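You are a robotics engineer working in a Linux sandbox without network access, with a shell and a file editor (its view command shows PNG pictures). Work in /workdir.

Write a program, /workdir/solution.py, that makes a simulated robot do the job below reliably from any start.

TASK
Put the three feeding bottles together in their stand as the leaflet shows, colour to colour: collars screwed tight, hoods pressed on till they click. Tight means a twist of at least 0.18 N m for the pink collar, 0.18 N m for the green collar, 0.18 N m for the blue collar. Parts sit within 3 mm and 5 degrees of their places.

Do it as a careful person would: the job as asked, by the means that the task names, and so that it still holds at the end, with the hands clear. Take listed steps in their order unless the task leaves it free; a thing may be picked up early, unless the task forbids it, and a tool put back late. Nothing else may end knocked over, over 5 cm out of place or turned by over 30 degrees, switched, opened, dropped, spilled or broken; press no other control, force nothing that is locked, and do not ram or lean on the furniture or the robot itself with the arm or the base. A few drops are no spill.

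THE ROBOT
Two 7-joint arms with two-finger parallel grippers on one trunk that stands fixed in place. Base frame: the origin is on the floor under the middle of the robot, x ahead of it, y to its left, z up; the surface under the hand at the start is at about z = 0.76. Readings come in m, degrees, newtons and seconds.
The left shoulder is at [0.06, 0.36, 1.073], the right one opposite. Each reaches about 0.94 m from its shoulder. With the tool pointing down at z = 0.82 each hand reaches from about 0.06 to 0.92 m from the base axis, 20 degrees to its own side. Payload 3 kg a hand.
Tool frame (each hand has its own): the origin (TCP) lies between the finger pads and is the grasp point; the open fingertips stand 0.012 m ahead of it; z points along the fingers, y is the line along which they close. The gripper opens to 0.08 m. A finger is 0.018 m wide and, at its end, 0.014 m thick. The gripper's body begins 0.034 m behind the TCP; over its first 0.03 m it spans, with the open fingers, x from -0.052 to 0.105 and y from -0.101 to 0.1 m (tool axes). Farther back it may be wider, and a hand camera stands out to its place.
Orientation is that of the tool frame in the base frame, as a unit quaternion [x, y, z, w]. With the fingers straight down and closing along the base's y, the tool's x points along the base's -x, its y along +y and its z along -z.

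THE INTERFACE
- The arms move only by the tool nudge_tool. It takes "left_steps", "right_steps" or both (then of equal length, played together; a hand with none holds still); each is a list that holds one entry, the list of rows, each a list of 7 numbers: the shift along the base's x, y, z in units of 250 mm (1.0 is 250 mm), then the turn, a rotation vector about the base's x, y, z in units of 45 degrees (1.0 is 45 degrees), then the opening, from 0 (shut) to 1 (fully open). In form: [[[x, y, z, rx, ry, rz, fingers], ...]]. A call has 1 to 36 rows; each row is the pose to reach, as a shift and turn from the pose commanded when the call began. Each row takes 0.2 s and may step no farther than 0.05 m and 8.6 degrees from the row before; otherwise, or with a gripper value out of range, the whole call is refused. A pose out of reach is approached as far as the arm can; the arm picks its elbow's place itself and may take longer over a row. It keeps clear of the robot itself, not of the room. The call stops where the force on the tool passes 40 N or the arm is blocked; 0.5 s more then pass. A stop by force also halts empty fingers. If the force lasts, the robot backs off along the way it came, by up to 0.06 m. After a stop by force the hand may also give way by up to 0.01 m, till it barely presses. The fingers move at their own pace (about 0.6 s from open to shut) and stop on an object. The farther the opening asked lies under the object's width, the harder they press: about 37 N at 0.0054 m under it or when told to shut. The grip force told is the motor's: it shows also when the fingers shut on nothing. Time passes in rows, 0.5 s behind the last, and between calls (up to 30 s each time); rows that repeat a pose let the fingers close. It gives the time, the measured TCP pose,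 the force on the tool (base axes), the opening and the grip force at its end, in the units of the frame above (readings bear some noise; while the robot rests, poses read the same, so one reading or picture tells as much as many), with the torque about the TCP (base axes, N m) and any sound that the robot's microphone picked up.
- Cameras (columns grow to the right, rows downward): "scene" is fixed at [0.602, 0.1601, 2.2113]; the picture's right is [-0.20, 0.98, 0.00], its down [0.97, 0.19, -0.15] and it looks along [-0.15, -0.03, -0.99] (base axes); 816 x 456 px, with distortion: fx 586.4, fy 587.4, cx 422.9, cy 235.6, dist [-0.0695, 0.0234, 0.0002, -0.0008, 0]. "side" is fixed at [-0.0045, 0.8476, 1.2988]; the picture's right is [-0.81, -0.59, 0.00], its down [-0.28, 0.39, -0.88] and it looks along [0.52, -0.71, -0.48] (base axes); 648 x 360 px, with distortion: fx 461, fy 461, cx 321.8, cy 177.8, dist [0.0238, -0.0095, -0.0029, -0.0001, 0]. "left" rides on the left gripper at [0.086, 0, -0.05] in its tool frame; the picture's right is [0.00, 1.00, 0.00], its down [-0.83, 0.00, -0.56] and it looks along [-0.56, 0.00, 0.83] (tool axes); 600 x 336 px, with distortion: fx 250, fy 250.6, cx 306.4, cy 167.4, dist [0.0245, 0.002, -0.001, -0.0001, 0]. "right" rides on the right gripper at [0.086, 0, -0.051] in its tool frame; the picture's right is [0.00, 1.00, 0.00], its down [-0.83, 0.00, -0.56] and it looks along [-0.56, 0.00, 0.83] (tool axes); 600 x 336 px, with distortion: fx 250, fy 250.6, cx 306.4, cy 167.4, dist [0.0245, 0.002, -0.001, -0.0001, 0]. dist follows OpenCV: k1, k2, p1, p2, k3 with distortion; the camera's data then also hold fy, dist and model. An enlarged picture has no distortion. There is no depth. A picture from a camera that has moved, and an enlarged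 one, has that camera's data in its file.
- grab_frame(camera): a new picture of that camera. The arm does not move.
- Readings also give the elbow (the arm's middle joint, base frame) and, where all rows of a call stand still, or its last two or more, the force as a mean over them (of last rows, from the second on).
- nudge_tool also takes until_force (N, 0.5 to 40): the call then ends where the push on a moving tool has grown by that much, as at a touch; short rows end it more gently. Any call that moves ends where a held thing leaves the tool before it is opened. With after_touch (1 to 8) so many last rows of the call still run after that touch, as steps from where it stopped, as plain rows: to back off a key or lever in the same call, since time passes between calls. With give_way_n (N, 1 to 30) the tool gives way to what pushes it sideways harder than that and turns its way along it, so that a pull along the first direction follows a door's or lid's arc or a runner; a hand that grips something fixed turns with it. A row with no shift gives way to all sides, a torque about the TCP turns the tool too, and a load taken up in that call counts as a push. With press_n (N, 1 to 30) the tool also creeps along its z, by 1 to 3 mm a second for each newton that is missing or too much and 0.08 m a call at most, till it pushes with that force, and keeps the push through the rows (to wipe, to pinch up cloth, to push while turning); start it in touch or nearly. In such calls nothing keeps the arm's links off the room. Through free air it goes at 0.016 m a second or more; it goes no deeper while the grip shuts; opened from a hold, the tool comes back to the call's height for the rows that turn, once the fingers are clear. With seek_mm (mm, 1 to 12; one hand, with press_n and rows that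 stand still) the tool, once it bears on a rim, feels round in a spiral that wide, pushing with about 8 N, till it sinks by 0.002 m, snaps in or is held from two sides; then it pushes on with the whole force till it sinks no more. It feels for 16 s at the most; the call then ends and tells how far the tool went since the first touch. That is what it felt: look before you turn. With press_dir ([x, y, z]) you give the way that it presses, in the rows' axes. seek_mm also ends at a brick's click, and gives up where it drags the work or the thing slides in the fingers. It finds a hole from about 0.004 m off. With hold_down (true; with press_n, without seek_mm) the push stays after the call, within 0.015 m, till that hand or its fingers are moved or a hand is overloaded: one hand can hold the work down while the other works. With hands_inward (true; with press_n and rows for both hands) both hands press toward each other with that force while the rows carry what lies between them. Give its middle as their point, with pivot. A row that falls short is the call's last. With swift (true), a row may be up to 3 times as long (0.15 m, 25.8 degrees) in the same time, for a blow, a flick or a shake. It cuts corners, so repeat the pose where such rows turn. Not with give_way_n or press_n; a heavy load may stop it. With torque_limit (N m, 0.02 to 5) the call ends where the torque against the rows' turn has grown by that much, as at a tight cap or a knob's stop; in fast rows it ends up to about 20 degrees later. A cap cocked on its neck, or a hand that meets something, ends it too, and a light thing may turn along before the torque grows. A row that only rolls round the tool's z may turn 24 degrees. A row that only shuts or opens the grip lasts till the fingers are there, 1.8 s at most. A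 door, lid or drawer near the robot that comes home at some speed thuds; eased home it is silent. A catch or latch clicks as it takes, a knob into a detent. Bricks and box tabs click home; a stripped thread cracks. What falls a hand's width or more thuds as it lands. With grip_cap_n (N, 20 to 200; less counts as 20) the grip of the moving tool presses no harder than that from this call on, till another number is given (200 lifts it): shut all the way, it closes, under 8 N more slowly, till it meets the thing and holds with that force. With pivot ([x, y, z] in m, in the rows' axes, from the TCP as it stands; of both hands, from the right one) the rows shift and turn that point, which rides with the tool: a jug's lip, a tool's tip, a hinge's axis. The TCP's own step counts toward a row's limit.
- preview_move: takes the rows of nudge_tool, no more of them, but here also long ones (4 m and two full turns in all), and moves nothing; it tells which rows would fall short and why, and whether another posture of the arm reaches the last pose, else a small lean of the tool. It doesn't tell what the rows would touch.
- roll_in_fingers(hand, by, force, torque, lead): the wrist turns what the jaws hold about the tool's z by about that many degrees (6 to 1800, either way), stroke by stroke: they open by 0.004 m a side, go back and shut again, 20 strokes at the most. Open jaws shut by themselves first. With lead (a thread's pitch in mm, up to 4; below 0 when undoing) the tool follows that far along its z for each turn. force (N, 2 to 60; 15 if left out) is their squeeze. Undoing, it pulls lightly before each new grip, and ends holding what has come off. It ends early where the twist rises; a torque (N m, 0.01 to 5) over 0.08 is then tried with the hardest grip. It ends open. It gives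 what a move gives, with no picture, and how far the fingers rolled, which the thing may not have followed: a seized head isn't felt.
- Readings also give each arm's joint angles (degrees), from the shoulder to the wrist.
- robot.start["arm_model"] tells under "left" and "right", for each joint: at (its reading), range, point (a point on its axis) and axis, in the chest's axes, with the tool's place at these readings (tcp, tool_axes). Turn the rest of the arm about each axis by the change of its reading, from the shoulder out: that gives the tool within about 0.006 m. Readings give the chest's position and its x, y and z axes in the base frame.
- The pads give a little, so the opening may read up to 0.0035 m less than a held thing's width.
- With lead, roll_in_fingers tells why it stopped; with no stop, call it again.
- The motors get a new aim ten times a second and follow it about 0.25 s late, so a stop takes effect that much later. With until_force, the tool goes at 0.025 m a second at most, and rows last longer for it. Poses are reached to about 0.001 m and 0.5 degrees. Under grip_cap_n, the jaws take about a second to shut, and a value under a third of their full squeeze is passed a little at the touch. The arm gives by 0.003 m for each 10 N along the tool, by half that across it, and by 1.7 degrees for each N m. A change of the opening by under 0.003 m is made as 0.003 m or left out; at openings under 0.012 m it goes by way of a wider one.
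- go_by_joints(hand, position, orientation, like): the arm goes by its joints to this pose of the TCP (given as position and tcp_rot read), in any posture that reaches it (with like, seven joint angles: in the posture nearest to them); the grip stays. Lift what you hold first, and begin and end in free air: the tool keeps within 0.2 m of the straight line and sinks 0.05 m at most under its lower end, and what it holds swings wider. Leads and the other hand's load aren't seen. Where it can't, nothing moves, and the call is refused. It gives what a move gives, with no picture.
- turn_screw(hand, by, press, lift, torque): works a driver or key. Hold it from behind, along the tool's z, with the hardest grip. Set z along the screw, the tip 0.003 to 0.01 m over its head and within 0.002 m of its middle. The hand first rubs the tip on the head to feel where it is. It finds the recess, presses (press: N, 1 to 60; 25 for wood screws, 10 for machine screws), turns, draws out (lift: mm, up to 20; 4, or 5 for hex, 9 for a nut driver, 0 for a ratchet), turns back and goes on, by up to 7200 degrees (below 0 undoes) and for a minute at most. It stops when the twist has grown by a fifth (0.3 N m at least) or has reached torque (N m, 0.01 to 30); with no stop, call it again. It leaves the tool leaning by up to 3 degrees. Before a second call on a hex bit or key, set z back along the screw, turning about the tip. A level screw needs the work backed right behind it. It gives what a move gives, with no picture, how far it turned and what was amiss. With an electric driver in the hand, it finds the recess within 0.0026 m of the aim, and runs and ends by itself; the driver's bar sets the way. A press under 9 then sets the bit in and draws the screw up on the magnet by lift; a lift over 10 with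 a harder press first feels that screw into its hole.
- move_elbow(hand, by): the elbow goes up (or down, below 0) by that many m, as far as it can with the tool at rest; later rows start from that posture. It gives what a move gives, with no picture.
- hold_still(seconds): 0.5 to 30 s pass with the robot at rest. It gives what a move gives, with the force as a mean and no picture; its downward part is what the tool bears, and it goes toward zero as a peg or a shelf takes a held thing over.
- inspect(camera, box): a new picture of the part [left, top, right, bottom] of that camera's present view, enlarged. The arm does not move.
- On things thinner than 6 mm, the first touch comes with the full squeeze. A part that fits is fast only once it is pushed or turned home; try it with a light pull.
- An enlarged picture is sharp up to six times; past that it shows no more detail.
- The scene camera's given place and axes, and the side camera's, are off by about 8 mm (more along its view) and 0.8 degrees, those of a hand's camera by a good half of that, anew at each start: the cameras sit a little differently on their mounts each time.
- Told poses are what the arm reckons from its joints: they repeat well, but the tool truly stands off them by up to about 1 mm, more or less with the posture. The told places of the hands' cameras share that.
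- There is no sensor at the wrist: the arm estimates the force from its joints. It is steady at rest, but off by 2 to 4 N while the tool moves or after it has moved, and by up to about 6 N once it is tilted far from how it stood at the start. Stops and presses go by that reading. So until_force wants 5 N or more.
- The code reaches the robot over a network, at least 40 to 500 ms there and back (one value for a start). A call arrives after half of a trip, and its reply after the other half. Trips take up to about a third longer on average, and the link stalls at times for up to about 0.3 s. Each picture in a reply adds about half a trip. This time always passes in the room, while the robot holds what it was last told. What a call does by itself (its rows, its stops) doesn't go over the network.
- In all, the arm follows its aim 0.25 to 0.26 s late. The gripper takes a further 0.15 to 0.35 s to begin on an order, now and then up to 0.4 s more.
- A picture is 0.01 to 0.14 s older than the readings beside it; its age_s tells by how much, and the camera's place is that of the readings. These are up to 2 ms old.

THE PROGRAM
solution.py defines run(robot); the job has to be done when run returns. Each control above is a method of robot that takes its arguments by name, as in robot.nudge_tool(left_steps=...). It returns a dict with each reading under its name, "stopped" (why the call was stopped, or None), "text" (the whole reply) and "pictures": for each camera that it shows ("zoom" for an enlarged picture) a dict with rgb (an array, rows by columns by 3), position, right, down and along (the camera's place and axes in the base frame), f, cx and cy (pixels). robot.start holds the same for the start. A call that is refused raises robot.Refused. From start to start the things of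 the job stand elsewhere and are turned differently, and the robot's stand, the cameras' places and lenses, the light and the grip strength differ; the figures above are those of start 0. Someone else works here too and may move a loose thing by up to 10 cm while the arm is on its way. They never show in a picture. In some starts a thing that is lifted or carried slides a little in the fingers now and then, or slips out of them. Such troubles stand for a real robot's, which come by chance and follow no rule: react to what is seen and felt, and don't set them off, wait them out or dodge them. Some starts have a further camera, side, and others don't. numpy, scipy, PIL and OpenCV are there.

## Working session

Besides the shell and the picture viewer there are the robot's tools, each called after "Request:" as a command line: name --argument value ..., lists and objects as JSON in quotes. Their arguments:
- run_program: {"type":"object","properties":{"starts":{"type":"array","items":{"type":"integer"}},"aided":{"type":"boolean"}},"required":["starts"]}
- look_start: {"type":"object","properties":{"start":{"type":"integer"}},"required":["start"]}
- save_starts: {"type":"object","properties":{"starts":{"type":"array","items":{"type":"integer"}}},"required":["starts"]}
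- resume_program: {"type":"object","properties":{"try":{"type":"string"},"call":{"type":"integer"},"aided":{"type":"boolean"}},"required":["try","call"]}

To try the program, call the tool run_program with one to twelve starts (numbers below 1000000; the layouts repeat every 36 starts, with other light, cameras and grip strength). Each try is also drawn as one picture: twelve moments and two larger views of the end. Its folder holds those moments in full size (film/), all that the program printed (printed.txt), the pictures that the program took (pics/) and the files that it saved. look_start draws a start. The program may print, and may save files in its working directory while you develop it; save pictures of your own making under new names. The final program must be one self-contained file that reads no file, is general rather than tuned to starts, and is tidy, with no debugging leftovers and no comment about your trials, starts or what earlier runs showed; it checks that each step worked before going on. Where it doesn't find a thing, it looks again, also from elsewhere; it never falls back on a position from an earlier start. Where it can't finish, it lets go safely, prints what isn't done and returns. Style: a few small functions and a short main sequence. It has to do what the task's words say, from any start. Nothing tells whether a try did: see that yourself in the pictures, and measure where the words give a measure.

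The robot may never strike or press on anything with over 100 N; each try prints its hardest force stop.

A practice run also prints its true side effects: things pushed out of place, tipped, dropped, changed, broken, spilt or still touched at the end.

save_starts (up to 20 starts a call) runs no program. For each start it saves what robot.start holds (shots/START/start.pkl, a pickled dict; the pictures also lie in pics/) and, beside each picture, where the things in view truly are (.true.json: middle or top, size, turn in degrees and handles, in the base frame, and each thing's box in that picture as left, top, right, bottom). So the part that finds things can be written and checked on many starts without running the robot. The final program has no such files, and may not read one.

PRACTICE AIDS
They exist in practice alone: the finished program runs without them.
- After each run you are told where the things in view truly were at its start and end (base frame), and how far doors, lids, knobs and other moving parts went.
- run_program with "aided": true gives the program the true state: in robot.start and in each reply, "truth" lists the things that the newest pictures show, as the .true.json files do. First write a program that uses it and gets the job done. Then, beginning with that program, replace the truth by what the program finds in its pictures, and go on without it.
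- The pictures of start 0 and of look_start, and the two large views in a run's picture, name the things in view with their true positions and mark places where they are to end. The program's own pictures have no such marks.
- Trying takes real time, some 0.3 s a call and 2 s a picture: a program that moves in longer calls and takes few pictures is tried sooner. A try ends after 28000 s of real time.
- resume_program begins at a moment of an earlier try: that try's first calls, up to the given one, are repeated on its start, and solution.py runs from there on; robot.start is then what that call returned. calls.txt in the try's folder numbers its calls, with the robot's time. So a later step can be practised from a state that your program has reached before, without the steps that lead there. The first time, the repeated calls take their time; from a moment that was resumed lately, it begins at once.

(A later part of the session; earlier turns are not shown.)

View /workdir/v/a.png

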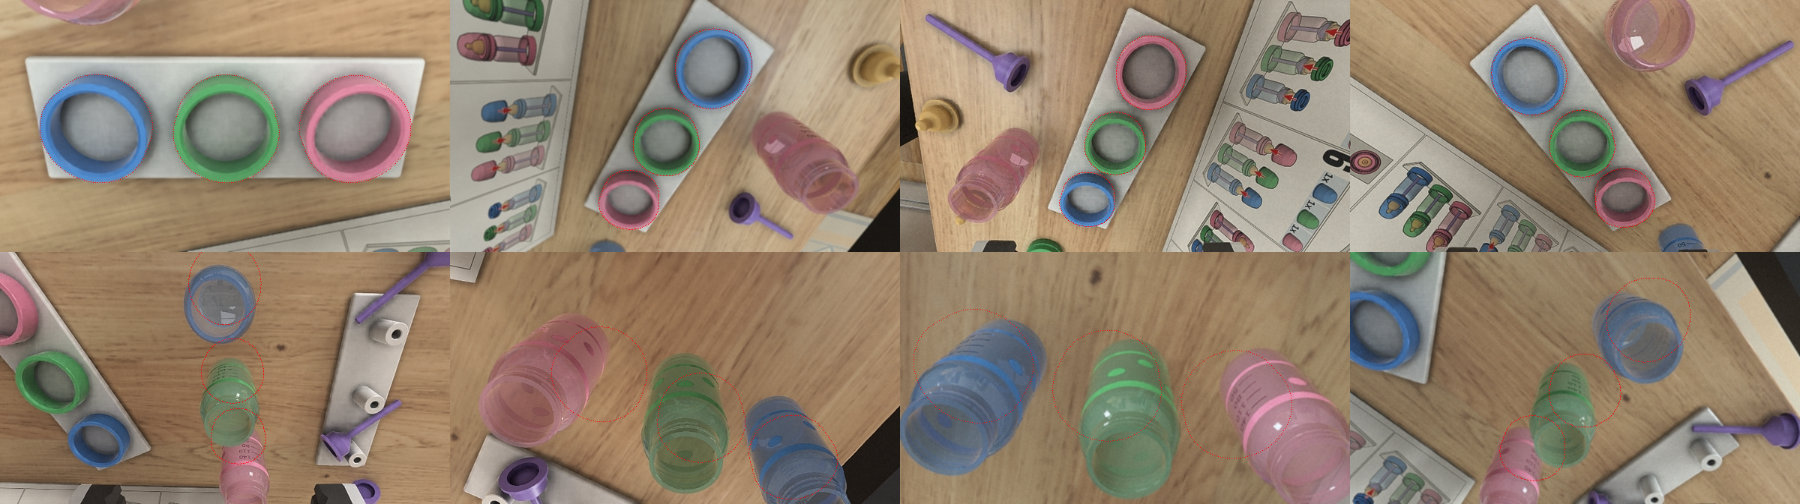

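```bash
cd /workdir && ls && wc -l src/*.py && cat src/a_head.py src/b_shapes.py src/c_view.py
```

```text
build.sh
dev_survey.py
devlib.py
exp.py
lib.py
mont.py
pic.py
pics
replay.py
runs
shots
solution.py
src
start0
stats.py
t1.py
truth.py
v
   32 src/a_head.py
   59 src/b_shapes.py
  127 src/c_view.py
   70 src/d_find.py
   57 src/e_chain.py
   78 src/f_arm.py
   89 src/g_room.py
  103 src/h_bench.py
  615 total
"""Assemble three feeding bottles in their stand: bottles, vent tubes, teats, collars, hoods."""
import itertools
from dataclasses import dataclass, field, replace

import cv2
import numpy as np
from scipy.spatial import ConvexHull
from scipy.spatial.transform import Rotation

TABLE = 0.76
UP = np.array([0.0, 0.0, 1.0])
COLOURS = ("pink", "green", "blue")


def unit(v):
    return v / np.linalg.norm(v, axis=-1, keepdims=True)


def turn(vector):
    """Rotation matrix of a rotation vector in radians."""
    return Rotation.from_rotvec(vector).as_matrix()


def heading(degrees):
    return np.array([np.cos(np.radians(degrees)), np.sin(np.radians(degrees)), 0.0])


def pointing(yaw, tilt=0.0):
    """Tool axes with the fingers down, leant forward by tilt and then turned by yaw (degrees)."""
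    return Rotation.from_euler("ZY", [yaw, -tilt], degrees=True).as_matrix() @ np.diag([-1.0, 1.0, -1.0])


def turned(*profiles):
    """Convex pieces of a solid of revolution, each given by (height, radius) pairs in mm."""
    angles = np.linspace(0, 2 * np.pi, 48, endpoint=False)
    return [np.array([[r * np.cos(a), r * np.sin(a), h] for h, r in profile for a in angles]) / 1000 for profile in profiles]


def box(xs, ys, zs):
    """Corners of a box, given by its spans in mm."""
    return np.array(list(itertools.product(xs, ys, zs))) / 1000


SHAPES = {
    "ring": turned([(10, 34.5), (32, 34.5)]),
    "bottle": turned([(0, 27), (86, 27), (96.5, 20)], [(96.5, 20), (114, 20)]),
    "tube": turned([(0, 4), (74, 4)], [(74, 4), (88, 16), (99, 16)], [(99, 20), (102, 20)]),
    "flange": turned([(99, 20), (102, 20)]),
    "teat": turned([(0, 11.5), (4.7, 11.5)], [(4.7, 20), (7.9, 20)], [(7.9, 14.4), (15.7, 14.4), (22, 13), (25.7, 10.8), (30.7, 5.7)],
                   [(30.7, 5.2), (37.7, 5.8), (44.2, 2.6)]),
    "collar": turned([(0, 27), (11.3, 27)], [(11.3, 24), (19.3, 24)]),
    "hood": turned([(0, 27), (4, 27), (20, 26.2), (32, 25), (42, 21), (48, 16.5), (49.5, 12)]),
    "stand": [box((-130, 130), (-44, 44), (0, 10))],
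    "rack": [box((-110, 110), (-35, 35), (0, 10))] + [turned([(10, 11), (42, 11)])[0] + [x, 0, 0] for x in (-0.075, 0, 0.075)],
    "leaflet": [np.array([[x, y, z] for y in (-0.215, 0.215) for x, z in ((-0.09, 0), (0.064, 0.266), (0.09, 0))])],
}


def hand_shape(opening):
    """Convex pieces of the gripper in its tool frame; the two fingers come first."""
    gap = 500 * opening
    finger = np.vstack([box((-9, 9), (gap, gap + 14), (-8, 12)), box((-11, 11), (gap + 6, gap + 26), (-34,))])
    return [finger, finger * [1, -1, 1], np.vstack([box((-19, 19), (-101, 101), (-34,)), box((-31, 31), (-103, 103), (-70, -100))]),
            box((-52, -28), (-25, 25), (-45, -85)), box((68, 105), (-16, 16), (-34, -70)), box((28, 80), (-12, 12), (-55, -100)),
            turned([(-100, 46), (-150, 46)])[0]]


@dataclass(eq=False)
class Thing:
    """A rigid thing: the middle of its foot, and its axes with z from foot to top."""
    kind: str
    colour: str
    place: np.ndarray
    frame: np.ndarray
    match: float = 0.0

    def __str__(self):
        return f"{self.colour} {self.kind}" if self.colour in COLOURS else self.kind

    def pieces(self):
        return [piece @ self.frame.T + self.place for piece in SHAPES[self.kind]]

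    def at(self, height):
        return self.place + height * self.frame[:, 2]

    def middle(self):
        heights = np.vstack(SHAPES[self.kind])[:, 2]
        return self.at((heights.min() + heights.max()) / 2)

    def moved(self, shift, spin, pivot):
        return replace(self, place=spin @ (self.place - pivot) + pivot + shift, frame=spin @ self.frame)
def chroma(rgb):
    logs = np.log(cv2.GaussianBlur(rgb.astype(np.float32), (0, 0), 0.9) + 6)
    return logs[..., [0, 2]] - logs[..., 1:2]


def wood_chroma(rgb):
    """Colour of the table top, against which all other colours are judged."""
    values = chroma(rgb).reshape(-1, 2)
    counts, reds, blues = np.histogram2d(*values[values[:, 0] - values[:, 1] > 0.28].T, bins=60, range=[(-0.1, 0.5), (-0.6, 0.0)])
    red, blue = np.unravel_index(cv2.GaussianBlur(counts, (0, 0), 1.5).argmax(), counts.shape)
    return np.float32([reds[red], blues[blue]]) + 0.005


def tints(rgb, wood):
    """For each colour a picture that is about 1 or more where it shows and 0 elsewhere."""
    red, blue = np.moveaxis(chroma(rgb) - wood, -1, 0)
    warm, pale = 0.86 * red + 0.5 * blue, 0.86 * blue - 0.5 * red
    wedges = {"pink": (warm - 0.04, 1.5 * (0.48 - pale), 3 * pale + 0.1),
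              "green": (-warm - 0.05, 1.5 * (0.5 - pale), 3 * pale + 0.15),
              "blue": (pale - 0.29, 2.5 * (0.17 - warm), 2 * warm + 1.1),
              "purple": (warm - 0.08, 1.5 * (pale - 0.33)),
              "amber": (-1.4 * pale - 0.04, warm + 0.45),
              "white": (1.1 * pale - 0.04, 2 * (0.5 - pale), 0.4 - 2 * np.abs(warm)),
              "wood": (0.4 - 2.5 * np.hypot(warm, pale),)}
    return {name: np.maximum(0, np.minimum.reduce(wedge)) / np.float32(0.2) for name, wedge in wedges.items()}


def sample(image, pixels, outside=0.0):
    return cv2.remap(image, np.float32(pixels), None, cv2.INTER_LINEAR, borderMode=cv2.BORDER_CONSTANT, borderValue=outside)


def paint(image, corners, value):
    cv2.fillConvexPoly(image, cv2.convexHull(np.int32(np.clip(corners, -8000, 8000) * 8)), value, shift=3)


class View:
    """A picture of a hand's camera; mount is that camera's error (shift and turn along its own axes)."""

    def __init__(self, picture, wood, mount):
        self.told = np.array(picture["position"]), np.array([picture[k] for k in ("right", "down", "along")]).T
        self.f, self.centre = picture["f"], np.array([picture["cx"], picture["cy"]])
        self.tints = tints(picture["rgb"], wood)
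        self.clear = np.ones(picture["rgb"].shape[:2], np.float32)
        self.remount(mount)

    def remount(self, mount):
        eye, axes = self.told
        self.eye, self.axes = eye + axes @ mount[:3], axes @ turn(mount[3:])

    def project(self, points):
        local = (points - self.eye) @ self.axes
        return self.centre + self.f * local[..., :2] / np.maximum(local[..., 2:], 0.01)

    def hide(self, pieces):
        """Marks what these pieces cover as unseen."""
        for piece in pieces:
            paint(self.clear, self.project(piece), 0)
        self.clear = cv2.erode(self.clear, np.ones((9, 9)))

    def outline(self, thing):
        """Points on the thing's outline (base frame) and the outward normals there (in the picture)."""
        points, normals, hulls = [], [], []
        for piece in thing.pieces():
            hull = cv2.convexHull(np.float32(self.project(piece)), returnPoints=False).ravel()
            corners = piece[np.append(hull, hull[0])]
            sides = np.diff(self.project(corners), axis=0)
            lengths = np.linalg.norm(sides, axis=1) + 1e-9
            outward = sides[:, ::-1] * [1, -1] / lengths[:, None]
            stops = np.arange(0, lengths.sum(), max(2.0, lengths.sum() / 150))
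            side, part = np.divmod(np.interp(stops, np.append(0, lengths.cumsum()), np.arange(len(corners))) * 0.999999, 1)
            side = side.astype(int)
            points.append(corners[side] + part[:, None] * (corners[side + 1] - corners[side]))
            normals.append(outward[side])
            hulls.append((outward, (outward * self.project(corners[1:])).sum(1)))
        points, normals = np.vstack(points), np.vstack(normals)
        beside = self.project(points) + 0.2 * normals
        free = np.all([(beside @ outward.T > bounds).any(1) for outward, bounds in hulls], 0)
        return points[free], normals[free]

    def edges(self, thing, reach):
        """For the outline's points in view: the pixels to the edge that shows (nan if none), and how a shift changes that."""
        points, normals = self.outline(thing)
        steps = np.arange(-reach - 2, reach + 2.1, 0.5)
        lines = self.project(points)[:, None] + steps[:, None] * normals[:, None]
        seen = sample(self.clear, self.project(points)[:, None] + [[-3], [3]] * normals[:, None]).min(1) > 0.99
        tint = sample(self.tints[thing.colour], lines, np.nan)
        inner, outer = tint[:, :-6], tint[:, 6:]
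        drop = np.nan_to_num(inner - outer)
        best = 1 + np.nan_to_num(np.minimum(drop, 1.5) - outer - 0.4 * (steps[3:-3] / reach) ** 2, nan=-9)[:, 1:-1].argmax(1)
        near = np.abs(steps[3:-3] - steps[3 + best, None]) < 2.1
        weights = np.maximum(0, drop * near - 0.6 * (drop * near).max(1, keepdims=True)) + 1e-9 * near
        gaps = weights @ steps[3:-3] / weights.sum(1)
        gaps[(drop * near).max(1) < 0.25] = np.nan
        local = (points - self.eye) @ self.axes
        pulls = np.c_[normals, -(normals * local[:, :2]).sum(1) / local[:, 2]] * self.f / local[:, 2:] @ self.axes.T
        return points[seen], gaps[seen], pulls[seen]


SLIDES = (0.01, 0.01, 0, 0, 0, 0.1)
FLOATS = (0.01, 0.01, 0.005, 0.1, 0.1, 0.1)
MOUNT = (0.004, 0.004, 0.005, 0.008, 0.008, 0.008)


def fit(things, views, freedom=SLIDES, reach=0.008, mount=None):
    """Moves things as one body till their outlines lie on the edges seen; given a camera's mount, refines that as well."""
    spread = np.append(freedom, np.zeros(6) if mount is None else MOUNT)
    for span in np.geomspace(reach, 0.0015, 5):
        pivot, rows, misses, scales = things[0].middle(), [], [], []
        for view, thing in itertools.product(views, things):
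            detail = view.f / np.linalg.norm(thing.middle() - view.eye)
            points, gaps, pulls = view.edges(thing, max(2, round(span * detail)))
            rows.append(np.c_[pulls, np.cross(points - pivot, pulls), -pulls @ view.axes, -np.cross(points - view.eye, pulls) @ view.axes])
            misses.append(gaps)
            scales.append(np.full(len(gaps), max(0.7, span * detail / 4)))
        rows, misses, scales = np.vstack(rows) * spread, np.nan_to_num(np.concatenate(misses), nan=1e3), np.concatenate(scales)
        step, known = np.zeros(12), np.append(np.zeros(6), np.zeros(6) if mount is None else mount / MOUNT)
        for width in (8, 6, 4, 3, 3):
            weights = np.maximum(0, 1 - ((misses - rows @ step) / (width * scales)) ** 2) ** 2 / (3 * scales) ** 2
            step = np.linalg.solve(rows.T * weights @ rows + np.eye(12), rows.T @ (weights * misses) - known)
        left, step = misses - rows @ step, step * spread
        things = [thing.moved(step[:3], turn(step[3:6]), pivot) for thing in things]
        if mount is not None:
            mount += step[6:]
            for view in views:
                view.remount(mount)
    match = (np.abs(left) < 2 * scales).sum() / max(len(left), 30)
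    return [replace(thing, match=match) for thing in things]
```

```bash
cd /workdir && cat src/d_find.py src/e_chain.py src/f_arm.py
```

```text
CELL = 0.004
CORNER = np.array([0.05, -0.7])
GRID = CORNER + CELL * np.moveaxis(np.mgrid[:270, :390], 0, -1)


def overhead(views, colour, z):
    """Map of how surely the views show a colour at height z."""
    total, count = 0, 0.3
    for view in views:
        pixels = view.project(np.dstack([GRID, np.full(GRID.shape[:2], z)]))
        total = total + sample(np.minimum(view.tints[colour], 1) * view.clear, pixels)
        count = count + sample(view.clear, pixels)
    return total / count


def footprint(thing, shape, corner):
    mask = np.zeros(shape, np.float32)
    for piece in thing.pieces():
        paint(mask, (piece[:, 1::-1] - corner[::-1]) / CELL, 1)
    return mask


def likeness(seen, thing):
    """Map of how well the thing's footprint, shifted there from the origin, fits a colour map."""
    half = int(np.abs(np.vstack(thing.pieces())[:, :2]).max() / CELL) + 6
    inside = footprint(thing, (2 * half + 1,) * 2, np.full(2, -half * CELL))
    around = cv2.dilate(inside, np.ones((9, 9))) - cv2.dilate(inside, np.ones((3, 3)))
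    return cv2.filter2D(seen, -1, inside / inside.sum() - 0.6 * around / around.sum(), borderType=cv2.BORDER_CONSTANT)


def find_stand(views):
    """The three rings, in a row."""
    maps = {colour: likeness(overhead(views, colour, TABLE + 0.025), Thing("ring", colour, np.zeros(3), np.eye(3))) for colour in COLOURS}
    best = (-1,)
    for order, yaw in itertools.product(itertools.permutations(COLOURS), range(0, 180, 4)):
        offsets = np.outer((-1, 0, 1), 0.086 * heading(yaw))
        score = np.minimum.reduce([np.roll(maps[c], -np.int32(np.round(o[:2] / CELL)), (0, 1)) for c, o in zip(order, offsets)])
        if score.max() > best[0]:
            best = (score.max(), order, yaw, offsets + np.append(GRID.reshape(-1, 2)[score.argmax()], TABLE))
    _, order, yaw, places = best
    return fit([Thing("ring", c, p, turn(np.radians(yaw) * UP)) for c, p in zip(order, places)], views, reach=0.015)


def find_table(views):
    """Lowest and highest corner of the table top, which stands in a corner of the room."""
    wood = overhead(views, "wood", TABLE) > 0.4
    back = np.flatnonzero(wood.sum(1) * CELL > 0.25).max()
    right = np.flatnonzero(wood[back - 80:back].mean(0) > 0.4).min()
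    x, y = GRID[back, right]
    return np.array([x - 0.55, y]), np.array([x, y + 1.1])


def resting(kind, colour, leans, yaws):
    """The thing with its middle over the origin and lying on the table, in each of these attitudes (degrees)."""
    things = [Thing(kind, colour, np.zeros(3), Rotation.from_euler("ZY", angles, degrees=True).as_matrix())
              for angles in itertools.product(yaws, leans)]
    return [replace(t, place=np.append(-t.middle()[:2], TABLE - np.vstack(t.pieces())[:, 2].min())) for t in things]


def find(views, attitudes, allowed, freedom=SLIDES, tries=6, height=None):
    """Fits of a thing at the likeliest allowed places, the best first."""
    seen = overhead(views, attitudes[0].colour, height or attitudes[0].middle()[2])
    scores = np.array([likeness(seen, attitude) for attitude in attitudes])
    peaks, found = scores.max(0) * allowed, []
    while peaks.max() > 0.12 and len(found) < tries:
        row, column = np.unravel_index(peaks.argmax(), peaks.shape)
        attitude = attitudes[scores[:, row, column].argmax()]
        found += fit([replace(attitude, place=attitude.place + np.append(GRID[row, column], 0))], views, freedom, 0.014)
        cv2.circle(peaks, (int(column), int(row)), 8, 0, -1)
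    return sorted(found, key=lambda thing: -thing.match)
class Chain:
    """Kinematics of one arm, for many postures at once (joint angles in radians)."""

    def __init__(self, model, chest):
        self.at, (self.low, self.high) = np.radians(model["at"]), np.radians(model["range"]).T
        self.points, self.axes = np.array(model["point"]) + chest, unit(np.array(model["axis"]))
        self.tcp, self.tool = np.array(model["tcp"]) + chest, np.array(model["tool_axes"]).T
        self.cross = [np.cross(np.eye(3), axis) for axis in self.axes]

    def forward(self, q):
        """Points and axes of the joints, and place and axes of the tool."""
        R, t = np.tile(np.eye(3), (len(q), 1, 1)), np.zeros((len(q), 3))
        points, axes = [], []
        for angle, point, axis, K in zip((q - self.at).T[:, :, None, None], self.points, self.axes, self.cross):
            points.append(R @ point + t)
            axes.append(R @ axis)
            R = R @ (np.eye(3) + np.sin(angle) * K + (1 - np.cos(angle)) * (K @ K))
            t = points[-1] - R @ point
        return np.stack(points, 1), np.stack(axes, 1), R @ self.tcp + t, R @ self.tool

    def refine(self, q, places, frames, steps=30):
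        """Postures near q that reach the poses, drawn toward a raised elbow; and which of them do reach."""
        low, high = self.low + 0.12, self.high - 0.12
        low[3] = 0.75
        for step in range(steps + 1):
            points, axes, tcp, R = self.forward(q)
            spin = Rotation.from_matrix(frames @ R.transpose(0, 2, 1)).as_rotvec()
            miss = np.concatenate([places - tcp, 0.3 * spin], 1)
            if step == steps:
                return q, np.linalg.norm(miss, axis=1) < 0.001
            J = np.concatenate([np.cross(axes, tcp[:, None] - points), 0.3 * axes], 2)
            stiff = np.full(q.shape, 0.004 if step < steps - 8 else 0.0002) + 5.0 * ((q <= low) | (q >= high)) * (step % 3 > 0)
            pull = np.zeros(q.shape)
            if step < steps - 8:
                stiff[:, 2] += 0.02
                pull[:, 2] = -0.02 * q[:, 2]
            change = np.linalg.solve(J @ J.transpose(0, 2, 1) + stiff[:, :, None] * np.eye(7),
                                     J @ miss[:, :, None] + pull[:, :, None])[:, :, 0]
            q = np.clip(q + change / np.maximum(1, np.abs(change).max(1, keepdims=True) / 0.5), low, high)

    def strain(self, q):
        """How awkward postures are: elbow swung aside, wrist twisted, joints near their ends."""
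        near_end = np.maximum(0, 0.45 - np.minimum(q - self.low, self.high - q))
        return q[..., 2] ** 2 + 0.1 * q[..., 4] ** 2 + 4 * (near_end ** 2).sum(-1) + 0.3 * np.maximum(0, 1.1 - q[..., 3])

    def inverse(self, places, frames):
        """The easiest posture for each pose, and its strain (infinite where it is out of reach)."""
        middle = (self.low[6] + self.high[6]) / 2
        seeds = np.array([[0, 0.2, 0, 1.9, twist, 1.0, middle + roll] for twist in (-1.2, 1.2) for roll in (-1.9, 0, 1.9)])
        reach = places - 0.2 * frames[:, :, 2] - self.points[0]
        q = np.tile(seeds, (len(places), 1, 1))
        q[:, :, 0] = (self.axes[0, 2] * np.arctan2(reach[:, 1], reach[:, 0]))[:, None]
        q, reached = self.refine(q.reshape(-1, 7), places.repeat(len(seeds), 0), frames.repeat(len(seeds), 0))
        strain = np.where(reached, self.strain(q), np.inf).reshape(len(places), -1)
        return q.reshape(len(places), -1, 7)[np.arange(len(places)), strain.argmin(1)], strain.min(1)


class Trouble(Exception):
    """A step did not go as it should."""


class Arm:
    """One arm with its gripper and camera. load is the part that it holds, in the tool frame."""

    def __init__(self, robot, side, readings):
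        self.robot, self.side, self.readings = robot, side, readings
        self.chain = Chain(robot.start["arm_model"][side], np.array(robot.start["chest position"]))
        self.inward = 1 if side == "right" else -1
        self.opening, self.load, self.wood, self.mount = 0.08, None, None, np.zeros(6)
        picture, (place, frame) = robot.start["pictures"][side], self.pose()
        self.lens = View(picture, np.zeros(2), self.mount)
        self.lens.eye, self.lens.axes = (self.lens.eye - place) @ frame, frame.T @ self.lens.axes

    def read(self, name):
        return np.array(self.readings[f"{self.side}_{name}"], float)

    def pose(self):
        return self.read("position"), Rotation.from_quat(self.read("tcp_rot")).as_matrix()

    def posture(self):
        return np.radians(self.read("joint angles"))

    def held(self):
        """The load in the base frame."""
        return self.load.moved(*self.pose(), np.zeros(3))

    def hold(self, part):
        place, frame = self.pose()
        self.load = part.moved(-place, frame.T, place)

    def order(self, control, **arguments):
        try:
            reply = getattr(self.robot, control)(**arguments)
        except self.robot.Refused as refusal:
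            raise Trouble(refusal) from refusal
        self.readings.update(reply)
        if reply["stopped"] and not {"until_force", "torque_limit", "seek_mm"} & set(arguments):
            raise Trouble(reply["stopped"])
        return reply

    def nudge(self, shift=(0, 0, 0), spin=(0, 0, 0), rows=1, **options):
        """Shifts (m) and turns (degrees) the tool in even rows, and lets it come to rest."""
        whole = np.append(np.divide(shift, 0.25), np.divide(spin, 45))
        steps = [[*(whole * min(1, k / rows)).tolist(), self.opening / 0.08] for k in range(1, rows + 2)]
        return self.order("nudge_tool", **{f"{self.side}_steps": [steps]}, **options)

    def glide(self, place, frame=None, pace=0.03, **options):
        """Goes straight to a pose; pace is the length of a row."""
        now, axes = self.pose()
        spin = Rotation.from_matrix((axes if frame is None else frame) @ axes.T).as_rotvec(degrees=True)
        rows = max(np.linalg.norm(place - now) / pace, np.linalg.norm(spin) / 7, 1)
        return self.nudge(place - now, spin, min(35, int(np.ceil(rows))), **options)

    def jaws(self, opening, **options):
        self.opening = float(np.clip(opening, 0, 0.08))
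        self.nudge(**options)

    def swing(self, place, frame, posture):
        self.order("go_by_joints", hand=self.side, position=place.tolist(), orientation=Rotation.from_matrix(frame).as_quat().tolist(),
                   like=np.degrees(posture).tolist())

    def look(self, *things):
        """A picture from the hand's camera, enlarged on the given things."""
        place, frame = self.pose()
        low, high = np.zeros(2), np.array(self.lens.clear.shape[::-1])
        if things:
            pixels = self.lens.project((np.vstack([p for thing in things for p in thing.pieces()]) - place) @ frame)
            low, high = np.clip(pixels.min(0) - 24, 0, high - 48), np.clip(pixels.max(0) + 24, 48, high)
        picture = self.robot.inspect(camera=self.side, box=np.int32([*low, *high]).tolist())["pictures"]["zoom"]
        if self.wood is None:
            self.wood = wood_chroma(picture["rgb"])
        view = View(picture, self.wood, self.mount)
        if self.load is None:
            view.hide([finger @ frame.T + place for finger in hand_shape(self.read("gripper_width"))[:2]])
        return view
```

```bash
cd /workdir && cat src/g_room.py src/h_bench.py dev_survey.py replay.py build.sh truth.py
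```

```text
def skin(pieces):
    """Points about 7 mm apart on the surfaces of convex pieces."""
    points = []
    for piece in pieces:
        count = int(np.ptp(piece, axis=0).max() / 0.006) + 2
        mix = np.array([(i, j, count - i - j) for i in range(count + 1) for j in range(count + 1 - i)]) / count
        points.append((mix @ piece[ConvexHull(piece).simplices]).reshape(-1, 3))
    points = np.vstack(points)
    return points[np.unique(np.round(points / 0.007) @ [1, 1e3, 1e6], return_index=True)[1]]


class Room:
    """How much free space there is round the things and the walls; all that lies under a thing counts as filled."""

    def __init__(self, things, table):
        tops = np.zeros(GRID.shape[:2])
        for piece in (piece for thing in things for piece in thing.pieces()):
            mask = np.zeros(tops.shape, np.uint8)
            paint(mask, (piece[:, 1::-1] - CORNER[::-1]) / CELL, 1)
            roofs = ConvexHull(piece).equations
            roofs = roofs[roofs[:, 2] > 0.2]
            heights = (-(GRID[mask > 0] @ roofs[:, :2].T + roofs[:, 3]) / roofs[:, 2]).min(1)
            tops[mask > 0] = np.maximum(tops[mask > 0], heights)
        if table:
            tops[(GRID[..., 0] > table[1][0]) | (GRID[..., 1] < table[0][1] - 0.11)] = 3
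        self.free = np.array([cv2.distanceTransform(np.uint8(tops < TABLE + CELL * (layer + 0.5)), cv2.DIST_L2, 5) for layer in range(75)]) * CELL

    def gap(self, points, limit):
        """Distance from the points to the nearest obstacle, as far as limit."""
        cells = np.int32(np.round((points - np.append(CORNER, TABLE)) / CELL))
        rows, columns = np.moveaxis(np.clip(cells[..., :2], 0, np.array(GRID.shape[:2]) - 1), -1, 0)
        gaps = np.minimum(limit, 3 * (points[..., 2] - TABLE - 0.002))
        for down in range(int(limit / CELL)):
            layers = np.clip(cells[..., 2] - down, 0, len(self.free) - 1)
            gaps = np.minimum(gaps, np.hypot(self.free[layers, rows, columns], down * CELL))
        return gaps

    def margin(self, arm, postures, opening, load=None):
        """For each posture the least gap that the hand, its load and the links leave."""
        joints, axes, places, frames = arm.chain.forward(postures)
        hand = skin(hand_shape(opening) + (load.pieces() if load else []))
        elbow, wrist, across = joints[:, 3], joints[:, 5], 0.065 * arm.inward * axes[:, 5]
        links = [elbow + 0.07 * axes[:, 3], elbow - 0.07 * axes[:, 3], (elbow + wrist) / 2, (elbow + 2 * wrist) / 3 + across, wrist + across,
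                 wrist, places - 0.19 * frames[:, :, 2], places - 0.25 * frames[:, :, 2]]
        return np.minimum(self.gap(hand @ frames.transpose(0, 2, 1) + places[:, None], 0.04).min(1),
                          self.gap(np.stack(links, 1), 0.1).min(1) - 0.06)


@dataclass
class Pose:
    """A pose of the tool with the posture that reaches it and what it costs in awkwardness and lack of room."""
    place: np.ndarray
    frame: np.ndarray
    posture: np.ndarray
    cost: float = 0.0


def ranked(arm, room, places, frames, opening, costs=0.0):
    """Those of the poses that the arm reaches without touching anything, the best first."""
    postures, strains = arm.chain.inverse(np.array(places), np.array(frames))
    margins = room.margin(arm, postures, opening)
    costs = costs + strains + 4 * np.maximum(0, 1 - margins / 0.025) ** 2 + 0.02 * np.abs(postures - arm.posture()).sum(1)
    return [Pose(places[k], frames[k], postures[k], costs[k]) for k in np.argsort(costs) if costs[k] < np.inf and margins[k] > 0.005]


def raised(arm, pose, height, farthest=np.inf):
    """The pose lifted as near to a height as the arm reaches, and drawn back to x = farthest."""
    places = np.array([[min(pose.place[0], farthest), pose.place[1], z] for z in np.linspace(max(height, pose.place[2]), pose.place[2], 12)])
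    postures, reached = arm.chain.refine(np.tile(pose.posture, (12, 1)), places, np.tile(pose.frame, (12, 1, 1)))
    return Pose(places[reached.argmax()], pose.frame, postures[reached.argmax()]) if reached.any() else pose


def travel(arm, room, goal):
    """Goes to a pose in free air, by a detour where the direct way is tight."""
    start = Pose(*arm.pose(), arm.posture())
    halfway = (start.posture + goal.posture) / 2
    middle = Pose(*(value[0] for value in arm.chain.forward(halfway[None])[2:]), halfway)
    first, between, last = (raised(arm, pose, 1.2, 0.48) for pose in (start, middle, goal))
    ways = [[goal], [between, goal], [first, goal], [last, goal], [first, last, goal]]
    margins = []
    for way in ways:
        path = np.vstack([np.linspace(a.posture, b.posture, 24) for a, b in zip([start, *way], way)])
        margins.append(room.margin(arm, path, float(arm.read("gripper_width")), arm.load)[1:].min() - 0.003 * len(way))
        if margins[-1] > 0.025:
            break
    if max(margins) < -0.003:
        raise Trouble("there is no free way for the arm")
    for pose in ways[np.argmax(margins)]:
        arm.swing(pose.place, pose.frame, pose.posture)
KINDS = ("bottle", "tube", "teat", "collar", "hood")
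LOOKOUTS = {"left": [(0.38, 0.48), (0.52, 0.2)], "right": [(0.38, -0.27), (0.36, -0.02), (0.52, -0.2)]}


class Bench:
    """The arms and all that is known of the table. stacks holds, for each colour, the ring and the parts put on it."""

    def __init__(self, robot):
        readings = dict(robot.start)
        self.arms = [Arm(robot, side, readings) for side in LOOKOUTS]
        self.table, self.fixtures, self.loose, self.stacks = None, [], [], {}

    def rings(self):
        return [stack[0] for stack in self.stacks.values()]

    def things(self):
        plate = [replace(ring, kind="stand", colour="white") for ring in self.rings()[1:2]]
        return self.fixtures + self.loose + plate + [thing for stack in self.stacks.values() for thing in stack]

    def room(self, *without):
        return Room([thing for thing in self.things() if thing not in without], self.table)

    def go(self, arm, goal):
        """Takes an arm to a pose in free air, once the other arm is out of the way."""
        for other in self.arms:
            if other is not arm and np.linalg.norm(other.pose()[0][:2] - LOOKOUTS[other.side][0]) > 0.01:
                travel(other, self.room(), self.lookout(other, LOOKOUTS[other.side][0]))
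        travel(arm, self.room(), goal)

    def lookout(self, arm, spot):
        place, frame = np.append(spot, 1.17), pointing(0, -10)
        return Pose(place, frame, arm.chain.inverse(place[None], frame[None])[0][0])

    def overview(self):
        """Pictures of the whole table, by arm."""
        views = {}
        for arm in self.arms:
            for spot in LOOKOUTS[arm.side][::-1]:
                self.go(arm, self.lookout(arm, spot))
                views.setdefault(arm, []).append(arm.look())
        return views

    def note_stand(self, rings):
        """Takes note of where the rings are; what stands in them has moved with them."""
        moved = {ring.colour: [ring] for ring in rings}
        for colour, (ring, *parts) in self.stacks.items():
            moved[colour] += [replace(part, place=part.place + moved[colour][0].place - ring.place) for part in parts]
        self.stacks = moved

    def note_furniture(self, views):
        self.note_stand(find_stand(views))
        self.table, self.fixtures = find_table(views), []
        for kind, yaws in (("leaflet", range(-30, 31, 3)), ("rack", range(0, 180, 6))):
            allowed = self.open_table() & (GRID[..., 0] < self.table[1][0] - 0.06)
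            self.fixtures += find(views, resting(kind, "white", [0], yaws), allowed, height=TABLE + 0.01)[:1]

    def open_table(self):
        """Map of the table top where neither the stand nor the leaflet is."""
        taken = sum(footprint(thing, GRID.shape[:2], CORNER) for thing in self.things() if thing.kind in ("stand", "leaflet"))
        return ((GRID > self.table[0]) & (GRID < self.table[1])).all(2) & (taken == 0)

    def calibrate(self, arm, views):
        """Finds how the arm's camera sits on its mount, from looks at the rings from two sides."""
        middle, close = self.rings()[1].place, []
        facing = np.degrees(np.arctan2(*(middle - arm.chain.points[0])[1::-1]))
        for side in (-1, 1):
            aims = np.array(list(itertools.product((60, 45, 30), (0.03, 0.07, 0.11))))
            places = [middle - back * heading(facing + side * yaw) + 0.22 * UP for yaw, back in aims]
            frames = [pointing(facing + side * yaw, -8) for yaw, _ in aims]
            for pose in ranked(arm, self.room(), places, frames, 0.08, aims @ [-0.03, 10])[:1]:
                self.go(arm, pose)
                close.append(arm.look(*self.rings()))
        rings = fit(self.rings(), views + close, reach=0.016, mount=arm.mount)
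        self.note_stand(fit(rings, views + close, reach=0.004, mount=arm.mount))

    def note_parts(self, views):
        """Finds the parts that are neither in the stand nor in a hand."""
        kept = [part for stack in self.stacks.values() for part in stack] + [arm.load for arm in self.arms if arm.load]
        wanted = [(kind, {"tube": "purple", "teat": "amber"}.get(kind, colour)) for kind in KINDS for colour in COLOURS]
        for part in kept:
            if part.kind != "ring":
                wanted.remove((part.kind, part.colour))
        allowed, found, self.loose = self.open_table(), [], []
        for kind, colour in dict.fromkeys(wanted):
            if kind == "tube":
                found += find(views, resting(kind, colour, [81], range(0, 360, 10)), allowed, FLOATS)
            else:
                found += find(views, resting(kind, colour, [0], [0]), allowed)
        for part in sorted(found, key=lambda part: -part.match):
            apart = all(np.linalg.norm(part.middle() - other.middle()) > 0.03 for other in self.loose if other.colour == part.colour)
            if (part.kind, part.colour) in wanted and part.match > 0.4 and apart:
                wanted.remove((part.kind, part.colour))
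                self.loose.append(part)
        return wanted

    def survey(self):
        views = self.overview()
        self.note_furniture(sum(views.values(), []))
        for arm in self.arms[::-1]:
            if not arm.mount.any():
                self.calibrate(arm, views[arm])
        self.note_furniture(sum(views.values(), []))
        return self.note_parts(sum(views.values(), []))
import pickle, time
LOG = []
_look = Arm.look
def look(self, *things):
    v = _look(self, *things); LOG.append(dict(side=self.side, pose=self.pose(), q=self.posture(), width=float(self.read("gripper_width")), load=self.load and vars(self.load))); return v
Arm.look = look
def run(robot):
    t0 = time.time(); bench = Bench(robot)
    try:
        for arm in bench.arms:
            arm.glide(np.append(arm.pose()[0][:2], 1.17), pace=0.045)
        missing = bench.survey()
        if missing: print("missing", missing)
        print([(a.mount*1000).round(1).tolist() for a in bench.arms], round(time.time()-t0))
    finally:
        pickle.dump(dict(log=LOG, things=[vars(t) for t in bench.things()], table=bench.table, mounts=[a.mount for a in bench.arms]), open("log.pkl", "wb"))
from lib import *
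import pic, truth, pickle, glob, time, sys, os, re
from PIL import Image
def overlay(view, things, scale=1):
    im = cv2.resize(view.rgb, None, fx=scale, fy=scale, interpolation=cv2.INTER_CUBIC)
    for t in things:
        p, n = view.outline(t)
        for u in (view.project(p)+.5)*scale-.5:
            if 0<=u[0]<im.shape[1]-1 and 0<=u[1]<im.shape[0]-1: im[int(round(u[1])), int(round(u[0]))] = (255,0,0)
    return im
def load(d, mounts=None, upto=None):
    d = 'runs/'+d; L = pickle.load(open(d+'/log.pkl','rb')); V=[]; wood={}
    for f,e in zip(sorted(glob.glob(d+'/pics/*zoom.png'), key=lambda f:int(os.path.basename(f).split('_')[0])), L['log'][:upto]):
        c = pic.load(f); h=e['side']; p,R=e['pose']; wood.setdefault(h, wood_chroma(c['rgb']))
        v = View(c, wood[h], np.zeros(6) if mounts is None else L['mounts'][h=='right'])
        if not e['load']: v.hide([x@R.T+p for x in hand_shape(e['width'])[:2]])
        v.h=h; v.rgb=c['rgb']; v.e=e; v.name=os.path.basename(f)[:-9]; V.append(v)
    return V, L
def sheet(ims, cols, out='v/a.png'):
    ims = list(ims); ims += [np.zeros_like(ims[0])]*(-len(ims)%cols)
    Image.fromarray(np.vstack([np.hstack(ims[k:k+cols]) for k in range(0,len(ims),cols)])).save(out)
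#!/bin/sh
# concatenates src/*.py into $1
python3 - "$1" <<'PY'
import glob,sys
open(sys.argv[1],'w').write('\n\n\n'.join(open(f).read().strip('\n') for f in sorted(glob.glob('/workdir/src/*.py')))+'\n')
PY
import json,glob,pickle,numpy as np
def things(s):
    out=[]
    for f in sorted(glob.glob(f'shots/{s}/pics/*.true.json')):
        for t in json.load(open(f))['things']:
            if not any(o['name']==t['name'] and o['centre']==t['centre'] for o in out): out.append(t)
    return out
def start(s): return pickle.load(open(f'shots/{s}/start.pkl','rb'))
```

```bash
cd /workdir; ls runs | tail -30
```

```text
002_start1
004_start0
005_start0
006_start0
007_start0
008_start0
009_start0
010_start0
011_start0
012_start0
013_start0
014_start0
015_start0
016_start0
016_start12
016_start26
016_start8
017_start0
018_start0
019_start1
019_start15
```

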